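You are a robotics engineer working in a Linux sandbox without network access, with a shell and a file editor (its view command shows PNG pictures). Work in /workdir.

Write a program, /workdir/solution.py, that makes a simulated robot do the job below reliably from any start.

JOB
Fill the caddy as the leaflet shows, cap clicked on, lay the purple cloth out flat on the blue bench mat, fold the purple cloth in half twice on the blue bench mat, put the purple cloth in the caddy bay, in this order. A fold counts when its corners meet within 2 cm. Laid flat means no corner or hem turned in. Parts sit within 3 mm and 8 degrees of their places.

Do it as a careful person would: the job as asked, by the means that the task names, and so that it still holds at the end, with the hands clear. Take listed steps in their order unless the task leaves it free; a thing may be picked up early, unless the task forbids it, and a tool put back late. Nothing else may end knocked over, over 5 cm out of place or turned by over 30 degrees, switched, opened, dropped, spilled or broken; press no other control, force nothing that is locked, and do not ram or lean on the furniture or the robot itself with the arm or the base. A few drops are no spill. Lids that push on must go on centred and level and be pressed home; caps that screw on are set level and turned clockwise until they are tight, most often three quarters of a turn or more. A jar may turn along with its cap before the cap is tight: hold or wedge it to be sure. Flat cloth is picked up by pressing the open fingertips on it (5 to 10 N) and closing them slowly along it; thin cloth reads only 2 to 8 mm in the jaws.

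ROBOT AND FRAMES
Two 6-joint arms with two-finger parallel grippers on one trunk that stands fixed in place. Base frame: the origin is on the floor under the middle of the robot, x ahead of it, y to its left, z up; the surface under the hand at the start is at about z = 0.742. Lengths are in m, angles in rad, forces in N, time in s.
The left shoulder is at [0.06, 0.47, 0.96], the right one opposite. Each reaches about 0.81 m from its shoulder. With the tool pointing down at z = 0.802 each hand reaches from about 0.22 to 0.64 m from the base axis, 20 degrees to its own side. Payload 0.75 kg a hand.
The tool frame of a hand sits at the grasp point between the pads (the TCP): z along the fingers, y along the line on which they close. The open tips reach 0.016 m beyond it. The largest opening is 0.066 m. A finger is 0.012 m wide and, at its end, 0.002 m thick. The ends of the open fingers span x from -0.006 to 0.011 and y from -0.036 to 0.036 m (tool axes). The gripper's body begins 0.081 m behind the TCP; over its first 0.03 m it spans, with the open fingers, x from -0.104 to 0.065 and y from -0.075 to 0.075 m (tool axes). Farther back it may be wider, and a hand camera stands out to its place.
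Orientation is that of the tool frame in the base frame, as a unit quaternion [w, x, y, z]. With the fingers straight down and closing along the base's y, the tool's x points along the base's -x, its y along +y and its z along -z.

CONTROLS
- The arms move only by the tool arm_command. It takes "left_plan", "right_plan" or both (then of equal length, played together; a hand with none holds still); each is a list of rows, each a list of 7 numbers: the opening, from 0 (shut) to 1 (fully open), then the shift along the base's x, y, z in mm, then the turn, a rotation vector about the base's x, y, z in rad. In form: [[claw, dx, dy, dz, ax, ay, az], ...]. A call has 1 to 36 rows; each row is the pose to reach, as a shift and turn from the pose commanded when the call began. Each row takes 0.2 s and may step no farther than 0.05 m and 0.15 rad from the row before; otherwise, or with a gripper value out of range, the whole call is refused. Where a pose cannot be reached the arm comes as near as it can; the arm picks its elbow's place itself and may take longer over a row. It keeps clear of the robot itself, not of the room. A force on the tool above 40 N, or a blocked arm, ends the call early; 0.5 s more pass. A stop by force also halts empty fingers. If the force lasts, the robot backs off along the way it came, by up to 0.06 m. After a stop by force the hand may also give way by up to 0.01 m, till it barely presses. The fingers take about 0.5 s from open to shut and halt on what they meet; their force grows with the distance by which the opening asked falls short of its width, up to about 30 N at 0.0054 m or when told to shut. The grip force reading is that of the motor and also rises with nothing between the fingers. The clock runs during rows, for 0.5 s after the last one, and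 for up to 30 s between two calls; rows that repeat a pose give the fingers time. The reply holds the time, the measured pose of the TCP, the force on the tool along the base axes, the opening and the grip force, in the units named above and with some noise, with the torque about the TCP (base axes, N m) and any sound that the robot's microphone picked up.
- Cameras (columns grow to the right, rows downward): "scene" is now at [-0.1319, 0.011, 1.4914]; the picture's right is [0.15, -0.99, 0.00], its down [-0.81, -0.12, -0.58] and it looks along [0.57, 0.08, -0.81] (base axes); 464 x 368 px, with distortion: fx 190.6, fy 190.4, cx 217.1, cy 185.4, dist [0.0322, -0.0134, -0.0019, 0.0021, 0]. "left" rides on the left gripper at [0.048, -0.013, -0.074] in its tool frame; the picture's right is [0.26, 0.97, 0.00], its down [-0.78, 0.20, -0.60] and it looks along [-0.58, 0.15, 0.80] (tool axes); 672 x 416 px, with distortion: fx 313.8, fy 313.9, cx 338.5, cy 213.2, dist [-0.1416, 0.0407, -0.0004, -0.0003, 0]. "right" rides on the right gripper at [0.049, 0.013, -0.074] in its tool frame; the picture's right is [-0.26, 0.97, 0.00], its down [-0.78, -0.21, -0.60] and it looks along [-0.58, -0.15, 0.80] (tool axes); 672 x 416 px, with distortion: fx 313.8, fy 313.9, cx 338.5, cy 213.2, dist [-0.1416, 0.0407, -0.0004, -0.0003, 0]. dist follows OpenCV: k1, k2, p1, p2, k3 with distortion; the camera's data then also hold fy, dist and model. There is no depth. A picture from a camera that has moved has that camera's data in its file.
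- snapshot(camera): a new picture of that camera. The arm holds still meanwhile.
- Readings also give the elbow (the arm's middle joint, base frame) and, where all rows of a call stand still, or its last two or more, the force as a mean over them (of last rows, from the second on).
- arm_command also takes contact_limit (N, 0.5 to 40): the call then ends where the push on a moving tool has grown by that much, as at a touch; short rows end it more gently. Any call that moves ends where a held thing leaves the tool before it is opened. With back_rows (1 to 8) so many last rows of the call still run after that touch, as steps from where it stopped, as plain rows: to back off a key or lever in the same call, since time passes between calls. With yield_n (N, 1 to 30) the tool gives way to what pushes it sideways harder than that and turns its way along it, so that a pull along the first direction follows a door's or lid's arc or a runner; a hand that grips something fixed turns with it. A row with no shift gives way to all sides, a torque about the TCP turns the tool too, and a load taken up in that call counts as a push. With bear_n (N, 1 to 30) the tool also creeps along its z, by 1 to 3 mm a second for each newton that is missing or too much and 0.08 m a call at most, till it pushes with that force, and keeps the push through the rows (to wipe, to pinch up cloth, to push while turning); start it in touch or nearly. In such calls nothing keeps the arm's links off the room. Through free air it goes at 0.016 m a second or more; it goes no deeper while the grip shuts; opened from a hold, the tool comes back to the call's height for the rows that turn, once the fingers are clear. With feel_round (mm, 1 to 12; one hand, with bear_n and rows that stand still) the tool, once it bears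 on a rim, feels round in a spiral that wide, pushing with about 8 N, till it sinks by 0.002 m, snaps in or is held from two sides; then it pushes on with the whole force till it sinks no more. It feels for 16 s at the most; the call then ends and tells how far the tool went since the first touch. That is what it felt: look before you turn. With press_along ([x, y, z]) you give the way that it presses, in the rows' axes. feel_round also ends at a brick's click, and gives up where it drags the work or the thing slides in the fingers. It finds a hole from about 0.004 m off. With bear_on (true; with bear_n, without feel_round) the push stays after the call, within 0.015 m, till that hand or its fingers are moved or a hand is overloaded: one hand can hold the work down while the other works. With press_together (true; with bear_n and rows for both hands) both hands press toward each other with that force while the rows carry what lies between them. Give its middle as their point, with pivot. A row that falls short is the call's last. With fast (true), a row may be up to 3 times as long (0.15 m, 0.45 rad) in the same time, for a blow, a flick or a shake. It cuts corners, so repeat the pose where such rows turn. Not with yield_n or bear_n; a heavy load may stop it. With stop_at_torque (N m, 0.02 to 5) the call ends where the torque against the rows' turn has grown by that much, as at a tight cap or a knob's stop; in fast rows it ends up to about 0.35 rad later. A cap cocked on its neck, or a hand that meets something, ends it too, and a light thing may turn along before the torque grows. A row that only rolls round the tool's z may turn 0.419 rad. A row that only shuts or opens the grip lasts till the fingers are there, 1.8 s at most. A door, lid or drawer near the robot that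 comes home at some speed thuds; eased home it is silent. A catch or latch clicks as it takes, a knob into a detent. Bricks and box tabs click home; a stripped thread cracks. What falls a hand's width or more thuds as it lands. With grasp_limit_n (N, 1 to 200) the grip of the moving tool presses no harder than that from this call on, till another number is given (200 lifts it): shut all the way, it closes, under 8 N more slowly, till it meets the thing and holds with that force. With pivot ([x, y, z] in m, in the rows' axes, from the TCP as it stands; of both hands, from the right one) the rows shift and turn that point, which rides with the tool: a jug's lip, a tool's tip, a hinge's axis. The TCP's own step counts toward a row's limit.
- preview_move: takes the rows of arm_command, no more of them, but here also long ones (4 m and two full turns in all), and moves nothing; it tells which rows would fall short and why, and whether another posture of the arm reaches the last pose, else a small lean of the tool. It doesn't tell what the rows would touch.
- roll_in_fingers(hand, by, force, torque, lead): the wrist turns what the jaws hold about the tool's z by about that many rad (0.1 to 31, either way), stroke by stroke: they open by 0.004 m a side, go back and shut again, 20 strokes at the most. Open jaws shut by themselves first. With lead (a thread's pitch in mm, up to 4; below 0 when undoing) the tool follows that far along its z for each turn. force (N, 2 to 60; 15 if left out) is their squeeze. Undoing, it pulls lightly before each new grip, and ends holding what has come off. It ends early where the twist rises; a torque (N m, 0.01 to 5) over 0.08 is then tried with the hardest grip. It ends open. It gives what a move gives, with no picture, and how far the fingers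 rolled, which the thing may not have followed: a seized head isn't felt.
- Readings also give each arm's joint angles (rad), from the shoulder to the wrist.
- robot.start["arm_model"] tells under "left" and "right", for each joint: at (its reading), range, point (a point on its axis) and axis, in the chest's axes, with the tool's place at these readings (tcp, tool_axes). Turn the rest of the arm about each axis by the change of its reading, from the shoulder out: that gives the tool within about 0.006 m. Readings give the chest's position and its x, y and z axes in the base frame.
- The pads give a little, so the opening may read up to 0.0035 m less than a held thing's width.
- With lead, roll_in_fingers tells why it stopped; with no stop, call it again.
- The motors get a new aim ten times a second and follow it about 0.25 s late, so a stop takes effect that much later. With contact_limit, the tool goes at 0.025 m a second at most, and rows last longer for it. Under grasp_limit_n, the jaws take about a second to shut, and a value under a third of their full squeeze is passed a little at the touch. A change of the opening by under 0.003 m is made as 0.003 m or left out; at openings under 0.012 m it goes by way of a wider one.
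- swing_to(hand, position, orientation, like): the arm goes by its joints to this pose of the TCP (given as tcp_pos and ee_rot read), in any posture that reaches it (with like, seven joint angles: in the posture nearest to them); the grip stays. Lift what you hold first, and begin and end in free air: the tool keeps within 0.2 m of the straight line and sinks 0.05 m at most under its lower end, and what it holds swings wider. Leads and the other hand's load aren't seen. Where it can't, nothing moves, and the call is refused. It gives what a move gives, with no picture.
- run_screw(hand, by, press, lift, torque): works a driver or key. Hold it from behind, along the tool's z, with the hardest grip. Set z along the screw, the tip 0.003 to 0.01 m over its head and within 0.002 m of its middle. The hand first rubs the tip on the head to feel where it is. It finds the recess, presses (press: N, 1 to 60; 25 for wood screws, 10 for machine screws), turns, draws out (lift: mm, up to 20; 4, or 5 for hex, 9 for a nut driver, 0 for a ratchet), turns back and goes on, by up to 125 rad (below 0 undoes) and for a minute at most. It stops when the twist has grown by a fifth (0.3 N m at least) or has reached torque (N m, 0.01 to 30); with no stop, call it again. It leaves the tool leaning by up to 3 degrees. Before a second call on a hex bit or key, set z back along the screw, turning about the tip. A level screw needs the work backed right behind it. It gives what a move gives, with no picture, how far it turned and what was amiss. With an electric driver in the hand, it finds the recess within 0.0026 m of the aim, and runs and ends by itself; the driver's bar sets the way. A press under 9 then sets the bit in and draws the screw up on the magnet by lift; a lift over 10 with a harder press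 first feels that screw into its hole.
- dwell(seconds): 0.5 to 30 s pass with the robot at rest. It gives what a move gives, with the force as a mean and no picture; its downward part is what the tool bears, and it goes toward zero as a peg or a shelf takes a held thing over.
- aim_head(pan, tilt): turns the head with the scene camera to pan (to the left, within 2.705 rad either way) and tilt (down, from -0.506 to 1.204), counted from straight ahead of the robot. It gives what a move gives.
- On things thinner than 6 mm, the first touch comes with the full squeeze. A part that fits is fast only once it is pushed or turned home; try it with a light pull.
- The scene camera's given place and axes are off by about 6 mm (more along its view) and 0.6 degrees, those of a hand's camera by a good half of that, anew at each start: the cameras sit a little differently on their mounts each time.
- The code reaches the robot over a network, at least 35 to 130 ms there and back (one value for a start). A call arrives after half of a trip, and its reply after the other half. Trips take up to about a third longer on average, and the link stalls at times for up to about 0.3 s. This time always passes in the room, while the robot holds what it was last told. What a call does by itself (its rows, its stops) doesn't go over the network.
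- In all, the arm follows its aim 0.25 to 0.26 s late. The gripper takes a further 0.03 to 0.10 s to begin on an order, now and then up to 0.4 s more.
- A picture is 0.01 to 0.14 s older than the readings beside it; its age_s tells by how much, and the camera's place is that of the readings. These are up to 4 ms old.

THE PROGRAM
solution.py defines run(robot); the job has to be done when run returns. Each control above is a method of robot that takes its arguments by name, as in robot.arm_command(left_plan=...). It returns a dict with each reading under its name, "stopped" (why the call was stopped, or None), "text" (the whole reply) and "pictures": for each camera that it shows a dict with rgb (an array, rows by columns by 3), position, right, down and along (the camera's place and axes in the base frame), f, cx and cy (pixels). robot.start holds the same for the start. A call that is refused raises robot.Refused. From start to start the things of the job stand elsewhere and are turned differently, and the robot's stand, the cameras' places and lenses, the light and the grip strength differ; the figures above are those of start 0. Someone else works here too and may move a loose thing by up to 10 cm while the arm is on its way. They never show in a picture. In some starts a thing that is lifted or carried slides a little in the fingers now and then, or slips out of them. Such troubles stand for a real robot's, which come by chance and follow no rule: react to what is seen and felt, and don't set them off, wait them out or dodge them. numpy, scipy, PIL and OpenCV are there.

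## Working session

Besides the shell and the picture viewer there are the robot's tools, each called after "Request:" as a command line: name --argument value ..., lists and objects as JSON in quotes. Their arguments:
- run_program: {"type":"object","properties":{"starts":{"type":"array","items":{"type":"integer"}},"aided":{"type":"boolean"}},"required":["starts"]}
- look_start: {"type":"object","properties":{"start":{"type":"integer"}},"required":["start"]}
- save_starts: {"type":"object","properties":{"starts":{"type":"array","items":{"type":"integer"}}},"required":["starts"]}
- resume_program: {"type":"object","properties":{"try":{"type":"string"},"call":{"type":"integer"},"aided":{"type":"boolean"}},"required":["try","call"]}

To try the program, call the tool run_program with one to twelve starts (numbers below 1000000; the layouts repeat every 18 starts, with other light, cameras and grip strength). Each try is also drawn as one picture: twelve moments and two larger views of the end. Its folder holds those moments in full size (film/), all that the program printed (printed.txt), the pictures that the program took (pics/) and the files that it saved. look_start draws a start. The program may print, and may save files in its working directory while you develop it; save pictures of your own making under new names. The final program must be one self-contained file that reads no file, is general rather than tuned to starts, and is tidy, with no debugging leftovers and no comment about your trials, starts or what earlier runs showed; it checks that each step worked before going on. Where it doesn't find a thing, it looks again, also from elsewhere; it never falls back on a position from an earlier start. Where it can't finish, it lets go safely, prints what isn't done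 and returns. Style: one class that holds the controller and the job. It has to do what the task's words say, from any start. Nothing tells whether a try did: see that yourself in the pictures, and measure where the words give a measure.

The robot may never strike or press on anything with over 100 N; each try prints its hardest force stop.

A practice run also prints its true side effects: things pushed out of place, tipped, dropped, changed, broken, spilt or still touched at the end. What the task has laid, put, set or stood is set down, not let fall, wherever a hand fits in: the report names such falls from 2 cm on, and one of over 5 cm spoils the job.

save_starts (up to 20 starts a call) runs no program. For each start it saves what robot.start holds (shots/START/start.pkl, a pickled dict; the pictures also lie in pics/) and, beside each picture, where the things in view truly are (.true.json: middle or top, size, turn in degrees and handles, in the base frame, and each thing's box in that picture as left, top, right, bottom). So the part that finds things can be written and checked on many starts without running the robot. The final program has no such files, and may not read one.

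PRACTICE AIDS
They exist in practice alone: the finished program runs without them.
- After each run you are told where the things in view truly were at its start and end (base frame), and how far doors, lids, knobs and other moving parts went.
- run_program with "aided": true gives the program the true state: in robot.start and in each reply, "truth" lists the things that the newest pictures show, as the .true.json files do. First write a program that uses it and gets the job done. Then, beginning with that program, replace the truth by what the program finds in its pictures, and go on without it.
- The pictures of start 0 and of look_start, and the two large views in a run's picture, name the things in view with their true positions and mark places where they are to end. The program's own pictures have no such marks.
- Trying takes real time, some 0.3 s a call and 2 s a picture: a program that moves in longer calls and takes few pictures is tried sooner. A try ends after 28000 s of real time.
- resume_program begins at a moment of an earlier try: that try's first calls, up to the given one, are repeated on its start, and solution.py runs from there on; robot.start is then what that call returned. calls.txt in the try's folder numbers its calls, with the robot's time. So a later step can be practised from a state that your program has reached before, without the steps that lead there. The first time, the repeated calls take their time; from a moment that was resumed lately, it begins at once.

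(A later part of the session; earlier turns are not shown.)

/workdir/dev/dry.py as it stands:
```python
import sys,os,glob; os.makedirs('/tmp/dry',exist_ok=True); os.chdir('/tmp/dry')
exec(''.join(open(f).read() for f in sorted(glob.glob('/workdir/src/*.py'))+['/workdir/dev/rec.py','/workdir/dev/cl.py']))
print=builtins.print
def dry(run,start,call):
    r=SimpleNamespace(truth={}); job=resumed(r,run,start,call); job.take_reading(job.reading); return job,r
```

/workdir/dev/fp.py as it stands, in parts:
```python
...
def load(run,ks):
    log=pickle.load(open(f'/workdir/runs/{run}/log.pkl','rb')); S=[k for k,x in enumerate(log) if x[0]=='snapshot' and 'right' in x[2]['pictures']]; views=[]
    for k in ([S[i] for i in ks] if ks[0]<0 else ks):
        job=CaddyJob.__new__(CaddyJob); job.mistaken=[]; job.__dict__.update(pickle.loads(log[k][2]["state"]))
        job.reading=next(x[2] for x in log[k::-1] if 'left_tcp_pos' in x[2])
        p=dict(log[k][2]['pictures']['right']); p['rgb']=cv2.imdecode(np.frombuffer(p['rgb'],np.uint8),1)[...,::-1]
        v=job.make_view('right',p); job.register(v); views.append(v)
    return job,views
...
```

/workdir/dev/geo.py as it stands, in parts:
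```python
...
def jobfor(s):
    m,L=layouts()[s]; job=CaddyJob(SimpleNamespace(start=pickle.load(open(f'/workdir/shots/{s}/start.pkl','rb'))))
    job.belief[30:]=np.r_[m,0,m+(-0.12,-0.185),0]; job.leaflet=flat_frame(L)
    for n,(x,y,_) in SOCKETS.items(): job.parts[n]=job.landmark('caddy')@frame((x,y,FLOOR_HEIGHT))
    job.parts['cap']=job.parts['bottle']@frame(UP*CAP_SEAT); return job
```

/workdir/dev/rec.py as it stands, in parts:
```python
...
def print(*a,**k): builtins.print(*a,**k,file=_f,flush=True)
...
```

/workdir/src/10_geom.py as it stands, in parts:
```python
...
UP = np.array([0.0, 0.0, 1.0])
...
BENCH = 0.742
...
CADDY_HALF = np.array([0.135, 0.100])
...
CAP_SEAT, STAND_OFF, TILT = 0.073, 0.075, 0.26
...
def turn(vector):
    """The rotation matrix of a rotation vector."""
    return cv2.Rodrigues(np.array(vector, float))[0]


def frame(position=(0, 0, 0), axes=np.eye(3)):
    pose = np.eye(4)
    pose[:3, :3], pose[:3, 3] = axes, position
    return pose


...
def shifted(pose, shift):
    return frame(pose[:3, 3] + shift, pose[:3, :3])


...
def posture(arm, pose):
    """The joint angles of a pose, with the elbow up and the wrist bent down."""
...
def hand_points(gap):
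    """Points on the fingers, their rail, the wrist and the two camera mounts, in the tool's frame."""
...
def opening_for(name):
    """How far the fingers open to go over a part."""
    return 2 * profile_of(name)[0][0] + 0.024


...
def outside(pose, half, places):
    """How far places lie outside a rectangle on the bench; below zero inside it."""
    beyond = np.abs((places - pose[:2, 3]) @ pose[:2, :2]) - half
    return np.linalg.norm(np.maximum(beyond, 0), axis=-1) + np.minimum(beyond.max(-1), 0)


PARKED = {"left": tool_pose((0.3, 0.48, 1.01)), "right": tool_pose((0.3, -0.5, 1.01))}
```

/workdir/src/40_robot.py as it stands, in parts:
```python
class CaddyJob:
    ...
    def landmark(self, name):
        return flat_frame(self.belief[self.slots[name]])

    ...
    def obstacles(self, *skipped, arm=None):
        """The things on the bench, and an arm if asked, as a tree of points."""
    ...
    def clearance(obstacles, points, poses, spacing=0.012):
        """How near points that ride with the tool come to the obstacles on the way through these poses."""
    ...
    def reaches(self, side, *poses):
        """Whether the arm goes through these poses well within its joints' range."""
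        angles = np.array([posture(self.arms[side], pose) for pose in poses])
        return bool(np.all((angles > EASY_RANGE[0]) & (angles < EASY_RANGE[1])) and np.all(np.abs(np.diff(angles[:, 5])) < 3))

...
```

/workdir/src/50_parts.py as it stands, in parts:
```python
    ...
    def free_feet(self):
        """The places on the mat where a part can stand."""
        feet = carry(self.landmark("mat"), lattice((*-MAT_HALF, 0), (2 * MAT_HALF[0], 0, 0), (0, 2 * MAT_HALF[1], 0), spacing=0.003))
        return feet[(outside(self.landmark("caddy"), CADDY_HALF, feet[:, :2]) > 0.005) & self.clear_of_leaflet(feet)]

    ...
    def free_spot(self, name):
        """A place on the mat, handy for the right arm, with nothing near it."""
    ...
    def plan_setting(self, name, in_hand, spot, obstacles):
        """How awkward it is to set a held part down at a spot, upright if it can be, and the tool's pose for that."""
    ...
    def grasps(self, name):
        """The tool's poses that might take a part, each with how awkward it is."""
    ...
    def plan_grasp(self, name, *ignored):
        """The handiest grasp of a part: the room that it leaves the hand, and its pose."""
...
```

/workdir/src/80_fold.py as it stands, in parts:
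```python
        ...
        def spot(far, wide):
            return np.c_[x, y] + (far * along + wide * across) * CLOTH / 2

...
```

```bash
cd /workdir && sed -n 1,75p src/10_geom.py && grep -n "^def \|^class " src/10_geom.py src/20_vision.py && cat dev/rec.py dev/mk.sh dev/ps.sh
```

```text
"""Fill the cleaning caddy, then spread the purple cloth, fold it twice and stow it."""
from itertools import permutations, product
from types import SimpleNamespace

import cv2
import numpy as np
from scipy.ndimage import gaussian_filter1d, maximum_filter1d
from scipy.spatial import cKDTree
from scipy.spatial.transform import Rotation

SIDES, OTHER = ("left", "right"), {"left": "right", "right": "left"}
UP = np.array([0.0, 0.0, 1.0])

# The bench and its things (m). The caddy's x axis points from its bay to its sockets.
BENCH = 0.742
MAT_HALF = np.array([0.29, 0.34])
CADDY_HALF = np.array([0.135, 0.100])
RIM_HEIGHT, DIVIDER_HEIGHT, FOAM_HEIGHT, FLOOR_HEIGHT = 0.030, 0.029, 0.0278, 0.004
FOAM_NEAR, FOAM_FAR, FOAM_SIDE = 0.0674, 0.1325, 0.0975
BAY_MIDDLE, BAY_HALF = -0.034, 0.097
SOCKETS = {"bottle": (0.1001, 0.060, 0.0157), "tube": (0.1001, 0.0, 0.0117), "brush": (0.1001, -0.060, 0.0087)}
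PROFILES = {  # From the foot up: radius and height in mm, and the colour of the surface that begins there.
    "bottle": [(15, 0, "azure"), (15, 27.6, "light"), (15.4, 27.7, "light"), (15.4, 66, "azure"), (15, 66.1, "azure"),
               (15, 70.2, "azure"), (9.6, 74.4, "light"), (9.6, 86.5, "light"), (6, 86.8, "light"), (6, 98, "light")],
    "tube": [(11, 0, "light"), (11, 31.5, "light"), (11.4, 31.6, "light"), (11.4, 62.2, "light"), (11, 62.3, "light"),
             (11, 71.9, "green"), (12, 72, "green"), (12, 84, "green")],
    "brush": [(8, 0, "orange"), (8, 60, "orange"), (6.4, 65.8, "light"), (6.1, 76, "dark"), (9, 95.6, "dark"),
              (7, 103, "dark")],
    "cap": [(12.5, 0, "light"), (12.5, 28, "light")],
}
GRIP_HEIGHTS = {"bottle": 0.053, "tube": 0.057, "brush": 0.053, "cap": 0.021}
MARKS = {"bottle": ("azure", 0.014), "tube": ("green", 0.078), "brush": ("orange", 0.03), "cap": ("light", 0.014)}
CAP_SEAT, STAND_OFF, TILT = 0.073, 0.075, 0.26
LEAFLET_HALF, LEAFLET_TOP, LEAFLET_FOOT = 0.21, np.array([0.134, 0.0, 0.265]), 0.193
CLOTH, STITCH = 0.295, 0.002
PINCH, STOW, OVERHANG, INSET = 0.044, 0.06, 0.007, 0.02
PINCH_BITE, SCOOP_BITE = (PINCH / 2 + 0.008, 0.012), (PINCH / 2 - OVERHANG, 0.007)

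# The robot.
JOINTS = [0, 1, 3, 4, 5, 6]
UPPER_ARM, FOREARM, HAND, ELBOW_CRANK = 0.3058, 0.300, 0.1996, 0.1955
EASY_RANGE = np.array([(-2.6, -1.5, 0.65, -2.2, 0.22, -2.85), (2.6, 1.15, 3.0, 2.2, 2.1, 2.85)])
DEAD_BAND = np.array([0.005, 0.013, 0.005, 0.002, 0.002, 0.003])
STIFFNESS = np.array([150.0, 260.0, 300.0, 80.0, 110.0, 40.0])
TRUNK_FRONT, TRUNK_TOP, HAND_ROOM = 0.158, 0.865, 0.026
OPENING, TIP = 0.066, np.array([0.003, 0.0, 0.016])
FINGER_EDGE = np.array([[13.1, 11.8, -8.0], [8.3, 0.5, 16.8], [-1.6, 0.1, 15.6], [-17.7, 4.4, -30.0]]) / 1000
FINGER_BULK = np.array([[8.3, 2.5, 16.8], [8.3, 0, 16.8], [-1.6, 0, 15.6], [-1.6, 2.5, 15.6], [-25, 6, -50],
                        [16, 5, -50], [15, 19, -21], [15, 40, -30], [15, 50, -48], [-22, 50, -48]]) / 1000
ARM_ERRORS = np.r_[0.025, 0.02, 0.025, 0.06, 0.04, 0.06, 0.04, 0.05, 0.04, [0.0015] * 3, [0.004] * 3]
POSE_NOISE = np.r_[[0.0012] * 3, [0.004] * 3]


class Trouble(Exception):
    """A step could not be done."""


class Slipped(Trouble):
    """The held part has left the fingers."""


# ---------------------------------------------------------------- geometry

def unit(vectors):
    vectors = np.asarray(vectors, float)
    return vectors / np.maximum(np.linalg.norm(vectors, axis=-1, keepdims=True), 1e-12)


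def cross(first, second):
    """The cross product of level vectors."""
    return first[..., 0] * second[..., 1] - first[..., 1] * second[..., 0]


def heading_of(vector):
    return np.arctan2(vector[1], vector[0])
src/10_geom.py:54:class Trouble(Exception):
src/10_geom.py:58:class Slipped(Trouble):
src/10_geom.py:64:def unit(vectors):
src/10_geom.py:69:def cross(first, second):
src/10_geom.py:74:def heading_of(vector):
src/10_geom.py:78:def bearing(angles):
src/10_geom.py:84:def turn(vector):
src/10_geom.py:89:def frame(position=(0, 0, 0), axes=np.eye(3)):
src/10_geom.py:95:def flat_frame(place):
src/10_geom.py:100:def carry(pose, points):
src/10_geom.py:104:def nudge(pose, change):
src/10_geom.py:109:def shifted(pose, shift):
src/10_geom.py:113:def difference(start, end):
src/10_geom.py:118:def tool_pose(position, heading=0.0, lean=0.0, roll=0.0):
src/10_geom.py:123:def slopes(function, at, step=1e-5):
src/10_geom.py:129:def chain(arm, angles):
src/10_geom.py:141:def bent_chain(arm, angles, errors):
src/10_geom.py:149:def joint_angles(arm, pose, guess, errors=np.zeros(15)):
src/10_geom.py:162:def posture(arm, pose):
src/10_geom.py:174:def lattice(corner, *sides, spacing=0.01):
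src/10_geom.py:183:def hand_points(gap):
src/10_geom.py:195:def leaflet_points():
src/10_geom.py:204:def caddy_walls():
src/10_geom.py:211:def caddy_points():
src/10_geom.py:217:def profile_of(name):
src/10_geom.py:223:def part_points(name):
src/10_geom.py:231:def opening_for(name):
src/10_geom.py:236:def squared(in_hand):
src/10_geom.py:243:def centred(in_hand):
src/10_geom.py:248:def pose_to_hold(in_hand, foot, heading, tilt=0.0):
src/10_geom.py:253:def rectangle_sides(low, high):
src/10_geom.py:259:def hold_pose(point, heading, flip, lean, tilt=0.0):
src/10_geom.py:265:def leftward(vector):
src/10_geom.py:270:def above(place, height):
src/10_geom.py:275:def ring(centre, radius):
src/10_geom.py:280:def outside(pose, half, places):
src/20_vision.py:4:def project(view, points, pose=None):
src/20_vision.py:19:def sample(image, pixels):
src/20_vision.py:27:def ramp(values, low, high):
src/20_vision.py:31:def colour_maps(rgb):
src/20_vision.py:52:def segment(start, end, spacing, trim=0.0):
src/20_vision.py:60:def join_edges(pieces):
src/20_vision.py:67:def mat_edges():
src/20_vision.py:72:def caddy_edges(eye):
src/20_vision.py:88:def leaflet_edges():
src/20_vision.py:95:def part_edges(name, eye):
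src/20_vision.py:116:def finger_edges(gap):
src/20_vision.py:126:def finger_mask(view, mount, gap, margin):
src/20_vision.py:137:def edge_profiles(view, pixels, normals, colours, reach):
src/20_vision.py:150:def fit_edges(view, place, colours, spread, noise=1.0):
src/20_vision.py:196:def outline_pixels(view, edges, pose, camera=None):
src/20_vision.py:201:def ground_grid(low, high, cell, height=BENCH):
src/20_vision.py:207:def best_placement(view, patches, yaws, height=BENCH):
src/20_vision.py:228:def hide(view, points, margin=2):
src/20_vision.py:236:def part_likeness(views, name, feet, axes):
src/20_vision.py:261:def fit_part(view, name, poses, spread):
src/20_vision.py:273:def shows_hollow(view, pose):

# ---- development harness
import pickle, time, builtins
np.set_printoptions(precision=4,suppress=True,linewidth=200)
_f=open('log.txt','w')
def print(*a,**k): builtins.print(*a,**k,file=_f,flush=True)
def dumps_state(job):
    d={k:v for k,v in vars(job).items() if k not in('robot','reading','views')}
    d['arms']={h:SimpleNamespace(**{k:v for k,v in vars(a).items() if k!='first_picture'}) for h,a in job.arms.items()}
    return pickle.dumps(d)
class Rec:
    def __init__(s,robot):
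        s.robot=robot; s.start=robot.start; s.Refused=robot.Refused; s.log=[]; s.truth={}; s.job=None; s.keep('start',{},robot.start)
    def keep(s,name,kw,r):
        for t in r.get('truth') or []: s.truth[t['name']]=t
        r=dict(r)
        if 'pictures' in r: r['pictures']={c:dict(p,rgb=cv2.imencode('.png',np.ascontiguousarray(p['rgb'][...,::-1]))[1].tobytes()) for c,p in r['pictures'].items()}
        if s.job is not None: r['state']=dumps_state(s.job)
        s.log.append((name,kw,r))
    def __getattr__(s,name):
        def f(**kw):
            t=time.time(); r=getattr(s.robot,name)(**kw); r['wall']=time.time()-t
            s.keep(name,kw,r)
            if 'clock' in r:
                keys=('clock','left_','right_','chest','head pan')
                extra=' | '.join(l for l in r['text'].split('\n') if not l.startswith(keys) and 'joints allow' not in l)
                hs=[h for h in SIDES if h+'_plan' in kw]
                print(f"  #{len(s.log)-1} t={r['clock']} {name}",*[f"{h[0]} n={len(kw[h+'_plan'])} p={r[h+'_tcp_pos']} F={r[h+'_contact_force']} gap={r[h+'_finger_gap']} gf={r[h+'_finger_force']}" for h in hs],{k:v for k,v in kw.items() if not k.endswith('_plan')} or '',f"w={r['wall']:.1f}",extra[:300])
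            else: print(f"  #{len(s.log)-1} {name} {kw if name=='snapshot' else ''}")
            return r
        return f
    def save(s): pickle.dump(s.log,open('log.pkl','wb'))
def run(robot):
    r=Rec(robot)
    try: main(r)
    except Exception:
        import traceback; traceback.print_exc(file=_f); builtins.print(traceback.format_exc().strip().split("\n")[-1][-100:])
    finally: r.save()
_B=[[0.642,-0.187],[0.648,-0.327],[0.667,-0.368],[0.497,-0.221],[0.631,-0.42],[0.647,-0.424],[0.472,-0.297],[0.524,-0.116],[0.514,-0.4],[0.522,-0.335],[0.729,-0.419],[0.661,-0.244],[0.5,-0.089],[0.531,-0.405],[0.588,-0.456],[0.437,-0.096],[0.549,-0.109],[0.605,-0.136]]
def layout(r): return int(np.argmin(np.linalg.norm(np.array(_B)-r.truth['screen cleaner bottle']['centre'][:2],axis=1)))
def corners(r):
    c=r.truth['purple cloth']; C=np.array(c['own_corners']); print('CLOTH',C.round(3).tolist(),'sides',np.linalg.norm(C-np.roll(C,-1,0),axis=1).round(3),{k:v for k,v in c.items() if k not in('name','centre','corners','own_corners','box')}); return C
def resumed(r,run,start,call):
    """job with the state saved at a snapshot of an earlier try; call counts in that try's own log"""
    log=pickle.load(open(f'/workdir/runs/{run:03d}_start{start}/log.pkl','rb'))
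    job=CaddyJob.__new__(CaddyJob); job.__dict__.update(pickle.loads(log[call][2]['state'])); job.robot=r; r.job=job
    job.reading=next((x[2] for x in log[call::-1] if 'left_tcp_pos' in x[2]))
    first=pickle.load(open(f'/workdir/shots/{start%18}/start.pkl','rb'))
    for h,a in job.arms.items(): a.first_picture=a.first_picture if hasattr(a,'first_picture') else first['pictures'][h]
    for x in log[:call+1]:
        for t in x[2].get('truth') or []: r.truth[t['name']]=t
    return job
#!/bin/sh
cd /workdir; cat src/*.py dev/rec.py dev/cl.py dev/$1.py > solution.py; python3 -m py_compile solution.py && echo built
#!/bin/sh
# ps.sh RUN : parts summary
for f in /workdir/runs/$(printf %03d $1)_start*/log.txt; do echo "$(basename $(dirname $f)) fit=$(grep -c '    fitting' $f) grasps=$(grep -c '    grasp' $f) find=$(grep -c '    find' $f) pressed=$(grep pressed $f | awk '{print $2}' | tr '\n' ,) slides=$(grep '    held' $f | tr -d '[]' | awk '{if ($5<-4||$5>4||$3>4||$3<-4) printf "%s:%s/%s ",$2,$3,$5}') lowsup=$(grep '    held' $f | tr -d '[]' | awk '{if ($6<0.22) printf "%s:%s ",$2,$6}') $(grep -c 'left the tool' $f) $(grep Trouble: $f | tail -1)"; grep 'TRUE end' $f | cut -c10-; done
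```

```bash
cd /workdir && ls runs | tail -4; grep -v "^  #\|    look" runs/092_start117/log.txt | cut -c1-150 | head -50; cat dev/gp.py; sed -n 180,252p src/10_geom.py
```

```text
090_start6
091_start117
091_start120
092_start117
ACT bottle
    find bottle 11858 0.85 [ 0.3173 -0.1021  0.757 ] [-0.5247 -0.8513  0.    ]
    find tube 6458 0.71 [ 0.3388 -0.3779  0.757 ] [-0.9329 -0.3601  0.    ]
    find brush 5621 0.78 [0.3628 0.1697 0.75  ] [-0.9606  0.2779  0.    ]
    find cap 11207 0.7 [0.176  0.1802 0.7545] [0.7109 0.7033 0.    ]
    grasp bottle 0.013 2.08 [-0. -0. -1.]
    sight bottle [ 0.9  1.4 -1.  37.3  2.7] 0.54 0.75
    sight bottle [  0.5  -0.3  -0.7   1.9 -16.4] 0.42 0.76
    miss [  0.8   1.    0.1 -14.    8.3  -9.4]
    held bottle [-0.1 -0.2 -0.2] 0.36 152 6
    grasp bottle 0.013 2.08 [-0.  0. -1.]
    sight bottle [ 1.1  3.2 -0.4 -3.  -1.3] 0.54 0.77
    sight bottle [  1.9  -0.8   0.5   1.7 -13.2] 0.39 0.72
    miss [-0.   1.9 -0.5  1.3  8.1  5.2]
    held bottle [-0.4  1.3 -0.5] 0.37 150 6
    grasp bottle 0.013 2.08 [-0.  0. -1.]
    sight bottle [ 0.8 -0.1 -0.6 -5.1  1.3] 0.55 0.77
    sight bottle [  1.8  -0.7   0.3   1.8 -16.6] 0.4 0.71
    miss [-0.3 -0.1 -1.5 -3.6 14.5 -1.4]
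    held bottle [-0.1 -0.  -0.4] 0.36 161 6
    grasp bottle 0.013 2.08 [-0.  0. -1.]
    sight bottle [ 1.1  1.4 -0.2 -3.   0.5] 0.55 0.77
    sight bottle [  1.4  -0.8   0.7   3.6 -16.1] 0.39 0.72
    miss [-0.5  4.   1.   6.7 12.9 -0.2]
    held bottle [ 0.  -1.4 -0.3] 0.31 154 6
    grasp bottle 0.013 2.08 [-0.  0. -1.]
    sight bottle [1.1 0.3 0.3 0.7 0.5] 0.54 0.77
    sight bottle [  1.5  -0.5   0.6   0.6 -13.9] 0.41 0.72
    miss [ 0.5  2.3 -0.7  4.2  9.1  5.4]
    held bottle [-0.3  1.4 -0.9] 0.37 152 6
    grasp bottle 0.013 2.08 [-0.  0. -1.]
    sight bottle [ 0.9  0.3 -1.  -2.4  2.1] 0.53 0.77
    sight bottle [  1.6  -0.2   0.3   0.6 -15.1] 0.41 0.71
    miss [ 0.1  2.4  0.6  6.3 13.8 -7.8]
    held bottle [-0.   0.2 -0.5] 0.37 152 6
    grasp bottle 0.013 2.08 [-0.  0. -1.]
    sight bottle [ 1.3  1.9 -0.5 -2.9 -2.7] 0.55 0.77
    sight bottle [  1.   -0.3   0.3   2.3 -11.7] 0.43 0.72
    miss [-0.3 -0.6 -1.2 -2.5 11.4 -6.1]
    held bottle [-0.  -0.7 -0.1] 0.36 160 6
    grasp bottle 0.013 2.08 [-0.  0. -1.]
    sight bottle [ 1.2 -2.4 -0.7 -1.8 -1.9] 0.57 0.77
    sight bottle [  1.2  -0.4   0.1   0.5 -11.7] 0.4 0.71
    miss [ 0.1  1.1  1.3 -0.1 12.   6.6]
    held bottle [-0.2  0.5 -0.5] 0.39 148 6
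    grasp bottle 0.013 2.08 [-0.  0. -1.]
    sight bottle [ 1.3 -1.9 -0.6 -3.9 -3.5] 0.51 0.77
    sight bottle [  1.3  -0.2   0.5   4.8 -10.5] 0.38 0.71
    miss [ 0.   1.9  0.8  2.6  2.7 -0.7]
    held bottle [-0.2  0.8 -0.4] 0.38 149 6
exec(open('/workdir/dev/geo.py').read())
import time
NAMES={'bottle':'screen cleaner bottle','tube':'swab tube','brush':'dust brush','cap':'spray cap'}
import builtins
for s in range(18):
    job=jobfor(s); T={t['name']:t for f in glob.glob(f'/workdir/shots/{s}/pics/*.true.json') for t in json.load(open(f))['things']}
    for h,a in job.arms.items(): a.angles=posture(a,PARKED[h])
    job.parts={n:frame((*T[k]['centre'][:2],BENCH)) for n,k in NAMES.items() if k in T}
    out=[]; globals()['print']=lambda *a: out.append(' '.join(map(str,a[1:])))
    t=time.time()
    for n in ('bottle','cap','tube','brush'):
        if n not in job.parts: out.append(n+' unseen'); continue
        try:
            rm,g,o=job.plan_grasp(n); job.held=n,np.linalg.inv(g)@job.parts[n]
            job.reading=dict(job.reading,right_finger_gap={'bottle':.0286,'cap':.0235,'tube':.0206,'brush':.0147}[n]); job.plan_fitting(n); out[-1]='> '+out[-1].split(' ',1)[1]+' |'
        except Trouble as e: out.append('FAIL '+str(e)+' |')
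        job.parts[n]=job.seat(n)
    builtins.print(s,*out,round(time.time()-t,1))
    return points


def hand_points(gap):
    """Points on the fingers, their rail, the wrist and the two camera mounts, in the tool's frame."""
    blocks = [((-0.028, 0.028), max(0.063, gap / 2 + 0.044), (-0.105, -0.075)), ((-0.104, -0.04), 0.023, (-0.13, -0.083)),
              ((0.04, 0.065), 0.025, (-0.09, -0.066)), ((-0.025, 0.025), 0.025, (-0.2, -0.12))]
    pieces = [lattice((x[0], -y, z[0]), (x[1] - x[0], 0, 0), (0, 2 * y, 0), (0, 0, z[1] - z[0]), spacing=0.019) for x, y, z in blocks]
    for share in np.linspace(0, 1, 11):
        section = lattice((-0.004 - 0.026 * share, gap / 2, 0.016 - 0.097 * share), (0.013 + 0.035 * share, 0, 0),
                          (0, 0.003 + 0.04 * share, 0), spacing=0.016)
        pieces += [section, section * (1, -1, 1)]
    return np.vstack(pieces)


def leaflet_points():
    """Points on the leaflet's easel, in the frame of its lower front edge."""
    corner, across = np.array([0, -LEAFLET_HALF, 0]), np.array([0, 2 * LEAFLET_HALF, 0])
    back = LEAFLET_TOP - (LEAFLET_FOOT, 0, 0)
    ends = [lattice(corner + end + share * LEAFLET_TOP, ((1 - share) * LEAFLET_FOOT, 0, 0))
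            for end in (0, across) for share in np.linspace(0, 1, 27)]
    return np.vstack([lattice(corner, across, LEAFLET_TOP), lattice(corner + (LEAFLET_FOOT, 0, 0), across, back), *ends])


def caddy_walls():
    """Points on each of the caddy's four walls and on its divider."""
    ends = [side[:2] for side in rectangle_sides(0.001 - CADDY_HALF, CADDY_HALF - 0.001)]
    ends.append(np.array([(FOAM_NEAR - 0.002, -FOAM_SIDE), (FOAM_NEAR - 0.002, FOAM_SIDE)]))
    return [lattice((*start, RIM_HEIGHT), (*(end - start), 0), -UP * RIM_HEIGHT, spacing=0.006) for start, end in ends]


def caddy_points():
    """Points on the caddy's walls and its foam block."""
    foam = lattice((FOAM_NEAR, -FOAM_SIDE, FOAM_HEIGHT), (FOAM_FAR - FOAM_NEAR, 0, 0), (0, 2 * FOAM_SIDE, 0))
    return np.vstack([*caddy_walls(), foam])


def profile_of(name):
    """A part's radii, heights and colours."""
    radii, heights, colours = zip(*PROFILES[name])
    return np.array(radii) / 1000, np.array(heights) / 1000, colours


def part_points(name):
    """Points on a part's surface."""
    radii, heights, _ = profile_of(name)
    levels = np.r_[heights, np.arange(0, heights[-1], 0.008)]
    rings = np.interp(levels, heights, radii)[:, None, None] * bearing(np.arange(12) * np.pi / 6)
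    return (rings + levels[:, None, None] * UP).reshape(-1, 3)


def opening_for(name):
    """How far the fingers open to go over a part."""
    return 2 * profile_of(name)[0][0] + 0.024


def squared(in_hand):
    """A part's frame in the hand, turned about its axis so that its y runs from pad to pad."""
    up = in_hand[:3, 2]
    across = unit(np.array([0, 1, 0]) - up[1] * up)
    return frame(in_hand[:3, 3], np.c_[np.cross(across, up), across, up])


def centred(in_hand):
    """A part's frame in the hand once the pads have pushed it into their middle."""
    return squared(frame(in_hand[:3, 3] * (1, 0, 1), np.outer(unit(in_hand[:3, 2] * (1, 0, 1)), UP)))


def pose_to_hold(in_hand, foot, heading, tilt=0.0):
    """The tool's pose, at a heading, that holds a part with its foot at a point, upright or tilted back."""
    return frame(foot, turn(UP * heading) @ turn((0, -tilt, 0))) @ np.linalg.inv(squared(in_hand))
```

```bash
cd /workdir && cat dev/geo.py | head -30; cat > dev/lb.py <<'EOF'
exec(open('/workdir/dev/geo.py').read())
job=jobfor(9)
for h,a in job.arms.items(): a.angles=posture(a,PARKED[h])
for name,r in (('bottle',0.015),('tube',0.011),('brush',0.008),('cap',0.0125)):
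  for pos in ((0.32,-0.1),(0.5,-0.15),(0.55,-0.3)):
    for hd in (0,1,2,3,4,5):
        job.parts={name:frame((*pos,BENCH+r),turn(UP*hd)@turn((0,np.pi/2,0)))}
        obst,pts=job.obstacles(name),hand_points(opening_for(name)); out=[]
        for e,g in job.grasps(name)[::5]:
            way=[g@frame(-UP*STAND_OFF),g,shifted(g,UP*0.045)]
            if e<2 and job.reaches('right',*way): out.append((round(e,2),round(job.clearance(obst,pts,way),3)))
        print(name,pos,hd,sorted(out,key=lambda o:-o[1])[:2],len(out))
    break
EOF
python3 dev/lb.py
```

```text
exec(open('/workdir/dev/dry.py').read())
import json
def layouts():
    if os.path.exists('/workdir/dev/lay.pkl'): return pickle.load(open('/workdir/dev/lay.pkl','rb'))
    out=[]
    for s in range(18):
        st=pickle.load(open(f'/workdir/shots/{s}/start.pkl','rb')); job=CaddyJob(SimpleNamespace(start=st))
        T={t['name']:t for f in glob.glob(f'/workdir/shots/{s}/pics/*.true.json') for t in json.load(open(f))['things']}
        L,q=job.find_landmark(job.make_view('scene',st['pictures']['scene']),'leaflet'); m=T['blue bench mat']['top'][:2]
        print(s,m,L.round(3),round(q,2),T.get('leaflet',{}).get('centre')); out.append((np.array(m),L))
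    pickle.dump(out,open('/workdir/dev/lay.pkl','wb')); return out
def jobfor(s):
    m,L=layouts()[s]; job=CaddyJob(SimpleNamespace(start=pickle.load(open(f'/workdir/shots/{s}/start.pkl','rb'))))
    job.belief[30:]=np.r_[m,0,m+(-0.12,-0.185),0]; job.leaflet=flat_frame(L)
    for n,(x,y,_) in SOCKETS.items(): job.parts[n]=job.landmark('caddy')@frame((x,y,FLOOR_HEIGHT))
    job.parts['cap']=job.parts['bottle']@frame(UP*CAP_SEAT); return job
bottle (0.32, -0.1) 0 [(np.float64(1.0), np.float64(0.012)), (np.float64(1.1), np.float64(0.011))] 3
bottle (0.32, -0.1) 1 [] 0
bottle (0.32, -0.1) 2 [(np.float64(1.0), np.float64(0.012)), (np.float64(1.03), np.float64(0.012))] 7
bottle (0.32, -0.1) 3 [(np.float64(0.93), np.float64(-0.034)), (np.float64(1.03), np.float64(-0.037))] 13
bottle (0.32, -0.1) 4 [] 0
bottle (0.32, -0.1) 5 [(np.float64(1.12), np.float64(0.011)), (np.float64(1.1), np.float64(0.01))] 13
tube (0.32, -0.1) 0 [(np.float64(1.1), np.float64(0.01)), (np.float64(1.0), np.float64(0.01))] 3
tube (0.32, -0.1) 1 [] 0
tube (0.32, -0.1) 2 [(np.float64(1.03), np.float64(0.012)), (np.float64(0.93), np.float64(0.012))] 7
tube (0.32, -0.1) 3 [(np.float64(1.03), np.float64(-0.037)), (np.float64(0.93), np.float64(-0.038))] 13
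tube (0.32, -0.1) 4 [] 0
tube (0.32, -0.1) 5 [(np.float64(1.12), np.float64(0.01)), (np.float64(1.1), np.float64(0.009))] 13
brush (0.32, -0.1) 0 [(np.float64(1.1), np.float64(0.01)), (np.float64(1.0), np.float64(0.01))] 3
brush (0.32, -0.1) 1 [] 0
brush (0.32, -0.1) 2 [(np.float64(1.03), np.float64(0.012)), (np.float64(0.93), np.float64(0.012))] 7
brush (0.32, -0.1) 3 [(np.float64(0.93), np.float64(-0.034)), (np.float64(1.03), np.float64(-0.037))] 13
brush (0.32, -0.1) 4 [] 0
brush (0.32, -0.1) 5 [(np.float64(1.1), np.float64(0.01)), (np.float64(1.12), np.float64(0.01))] 13
cap (0.32, -0.1) 0 [(np.float64(0.9), np.float64(0.009))] 1
cap (0.32, -0.1) 1 [] 0
cap (0.32, -0.1) 2 [(np.float64(0.9), np.float64(0.009))] 1
cap (0.32, -0.1) 3 [(np.float64(0.82), np.float64(-0.036)), (np.float64(0.9), np.float64(-0.06))] 3
cap (0.32, -0.1) 4 [] 0
cap (0.32, -0.1) 5 [(np.float64(0.82), np.float64(0.005)), (np.float64(0.9), np.float64(0.002))] 3
```

```bash
cd /workdir && cat > dev/lb.py <<'EOF'
exec(open('/workdir/dev/geo.py').read())
import builtins
rng=np.random.default_rng(1)
globals()['print']=lambda *a: None
for s in (9,12,3,16,10,7):
  job=jobfor(s)
  for h,a in job.arms.items(): a.angles=posture(a,PARKED[h])
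  for name,r in (('bottle',0.015),('brush',0.008),('cap',0.0125)):
    out=[]
    for k in range(3):
        f=job.free_feet(); f=f[np.linalg.norm((f-job.arms['right'].points[0])[:,:2],axis=1)<0.58]; f=f[outside(job.landmark('caddy'),CADDY_HALF,f[:,:2])>0.07]; pos=f[rng.integers(len(f))][:2]; hd=rng.uniform(0,6.28)
        job.parts={name:frame((*pos,BENCH+r),turn(UP*hd)@turn((0,np.pi/2,0)))}; tr=''
        for it in range(4):
            room,g=job.plan_grasp(name)
            if room<0.002: tr+='X'; break
            ih=np.linalg.inv(g)@job.parts[name]; spot=job.free_spot(name); e,p=job.plan_setting(name,ih,spot,job.obstacles(name))
            if p is None: tr+='N'; break
            job.parts[name]=p@ih
            if job.parts[name][2,2]>0.7: tr+='U'; break
            tr+='l'
        out.append(f'{tr}')
    builtins.print(s,name,spot.round(2),*out)
EOF
timeout 500 python3 dev/lb.py
```

```text
9 bottle [ 0.27 -0.08  0.74] lU lU U
9 brush [ 0.27 -0.08  0.74] U llll llll
9 cap [ 0.27 -0.08  0.74] X X U
12 bottle [ 0.27 -0.03  0.74] lU lU lU
12 brush [ 0.27 -0.03  0.74] U U X
12 cap [ 0.27 -0.03  0.74] lU U llll
3 bottle [ 0.32 -0.13  0.74] X U lU
3 brush [ 0.32 -0.13  0.74] lU lU lU
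3 cap [ 0.32 -0.13  0.74] lU llU llU
16 bottle [ 0.35 -0.06  0.74] U lU lU
16 brush [ 0.35 -0.06  0.74] lU U U
16 cap [ 0.35 -0.06  0.74] lU lU U
10 bottle [ 0.37 -0.08  0.74] lU U U
10 brush [ 0.37 -0.08  0.74] U lU lU
10 cap [ 0.37 -0.08  0.74] U lU lU
7 bottle [ 0.27 -0.08  0.74] U lU U
7 brush [ 0.27 -0.08  0.74] llll U U
7 cap [ 0.27 -0.08  0.74] X X lU
```

```bash
cd /workdir && grep -h "    look" runs/09[012]*/log.txt runs/089*/log.txt | awk '{a=$(NF-1);b=$NF; if (b>=40) print a/b, b}' | sort -n | awk 'NR<=8{print} END{print NR}'; sed -n 228,279p src/20_vision.py; python3 - <<'EOF'
import pickle,glob,numpy as np
# which things were moved by the other worker: jumps in truth while not touched
import collections
cnt=collections.Counter(); n=0
for f in sorted(glob.glob('/workdir/runs/0[6-9]*_start*/log.pkl'))[-75:]:
    try: log=pickle.load(open(f,'rb'))
    except Exception: continue
    n+=1; last={}
    for i,(nm,kw,r) in enumerate(log):
        for t in r.get('truth') or []:
            c=np.array(t.get('centre') or t.get('top'))
            if t['name'] in last and np.linalg.norm(c-last[t['name']])>0.02 and 'left_tcp_pos' in r:
                d=min(np.linalg.norm(np.array(r[s+'_tcp_pos'])-c) for s in('left','right'))
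                if t['name'] in('cleaning caddy','blue bench mat','leaflet') : print(f[14:-8],i,t['name'],(c-last[t['name']]).round(3),round(d,2))
            last[t['name']]=c
print(n)
EOF
```

```text
0.0444444 90
0.0485437 103
0.0561798 89
0.0687023 131
0.0707071 99
0.0758621 145
0.134078 179
0.143713 167
303
def hide(view, points, margin=2):
    """A copy of a view that does not see through the hull of these points."""
    hidden = np.zeros(view.clear.shape, np.uint8)
    cv2.fillConvexPoly(hidden, cv2.convexHull(project(view, points).astype(np.int32)), 1)
    hidden = cv2.dilate(hidden, np.ones((2 * margin + 1,) * 2, np.uint8))
    return SimpleNamespace(**{**vars(view), "clear": view.clear * (1 - hidden)})


def part_likeness(views, name, feet, axes):
    """How much the pictures look like a part with its foot and axis at each of these places, up to 1."""
    radii, heights, colours = profile_of(name)
    levels = np.linspace(0.004, heights[-1] - 0.004, max(int(heights[-1] / 0.012), 3))
    total, seen = 0.0, 0.0
    for view in views:
        across = unit(np.cross(axes, view.pose[:3, 3] - feet))
        front = np.cross(across, axes)
        top, gap = feet + heights[-1] * axes, 0.005
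        probes = [(colours[0], feet + radii[0] * front + [[gap * axes], [-gap * axes]]),
                  (colours[-1], top + [[-gap * axes], [(gap * axes - radii[-1] * front)]])]
        for level in levels:
            radius, centre = np.interp(level, heights, radii), feet + level * axes
            for side in (across, -across):
                probes.append((colours[np.searchsorted(heights, level) - 1],
                               centre + [[radius * (0.6 * side + 0.8 * front)], [(radius + gap) * side]]))
        for colour, points in probes:
            pixels = project(view, points[:, 0])
            (inside, outside), clear = sample(view.maps[colour], pixels), sample(view.clear, pixels).min(0)
            if colour == "light":
                outside = outside * ramp(np.abs(np.diff(np.log(sample(view.rgb[..., 1], pixels) + 8), axis=0))[0], 0.16, 0.05)
            total, seen = total + clear * inside * (1 - 0.7 * outside), seen + clear
    return total / (seen + 0.3 * len(probes))


def fit_part(view, name, poses, spread):
    """The best fit of a part's outline from several poses, the likeliest first; the spread is along and about its own axes."""
    fits = []
    for pose in poses:
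        edges = part_edges(name, carry(np.linalg.inv(pose), view.pose[:3, 3]))
        fit = fit_edges(view, lambda change: outline_pixels(view, edges, pose @ nudge(np.eye(4), np.r_[change, 0])),
                        edges.colours, np.diag(spread) ** 2)
        fit.pose, fit.support = pose @ nudge(np.eye(4), np.r_[fit.found, 0]), fit.heed.sum() / max(fit.in_view.sum(), 40)
        fits.append(fit)
    return max(fits, key=lambda fit: fit.heed.sum() * (1.25 if fit is fits[0] else 1))


def shows_hollow(view, pose):
    """Whether the upper end of a standing cap is its open one, darker within than at its rim."""
    radii, heights, _ = profile_of("cap")
    top, around = max(carry(pose, heights[:, None] * UP), key=lambda end: end[2]), bearing(np.arange(24) * np.pi / 12)
    within, rim = (np.median(sample(view.rgb[..., 1], project(view, top + radius * around))) for radius in (0.006, radii[0] - 0.001))
    print('    hollow',round(within/rim,2))
    return within < 0.88 * rim
092_start117 15 leaflet [ 0.019 -0.847  0.   ] 0.41
092_start117 21 leaflet [-0.019  0.847  0.   ] 0.43
75
```

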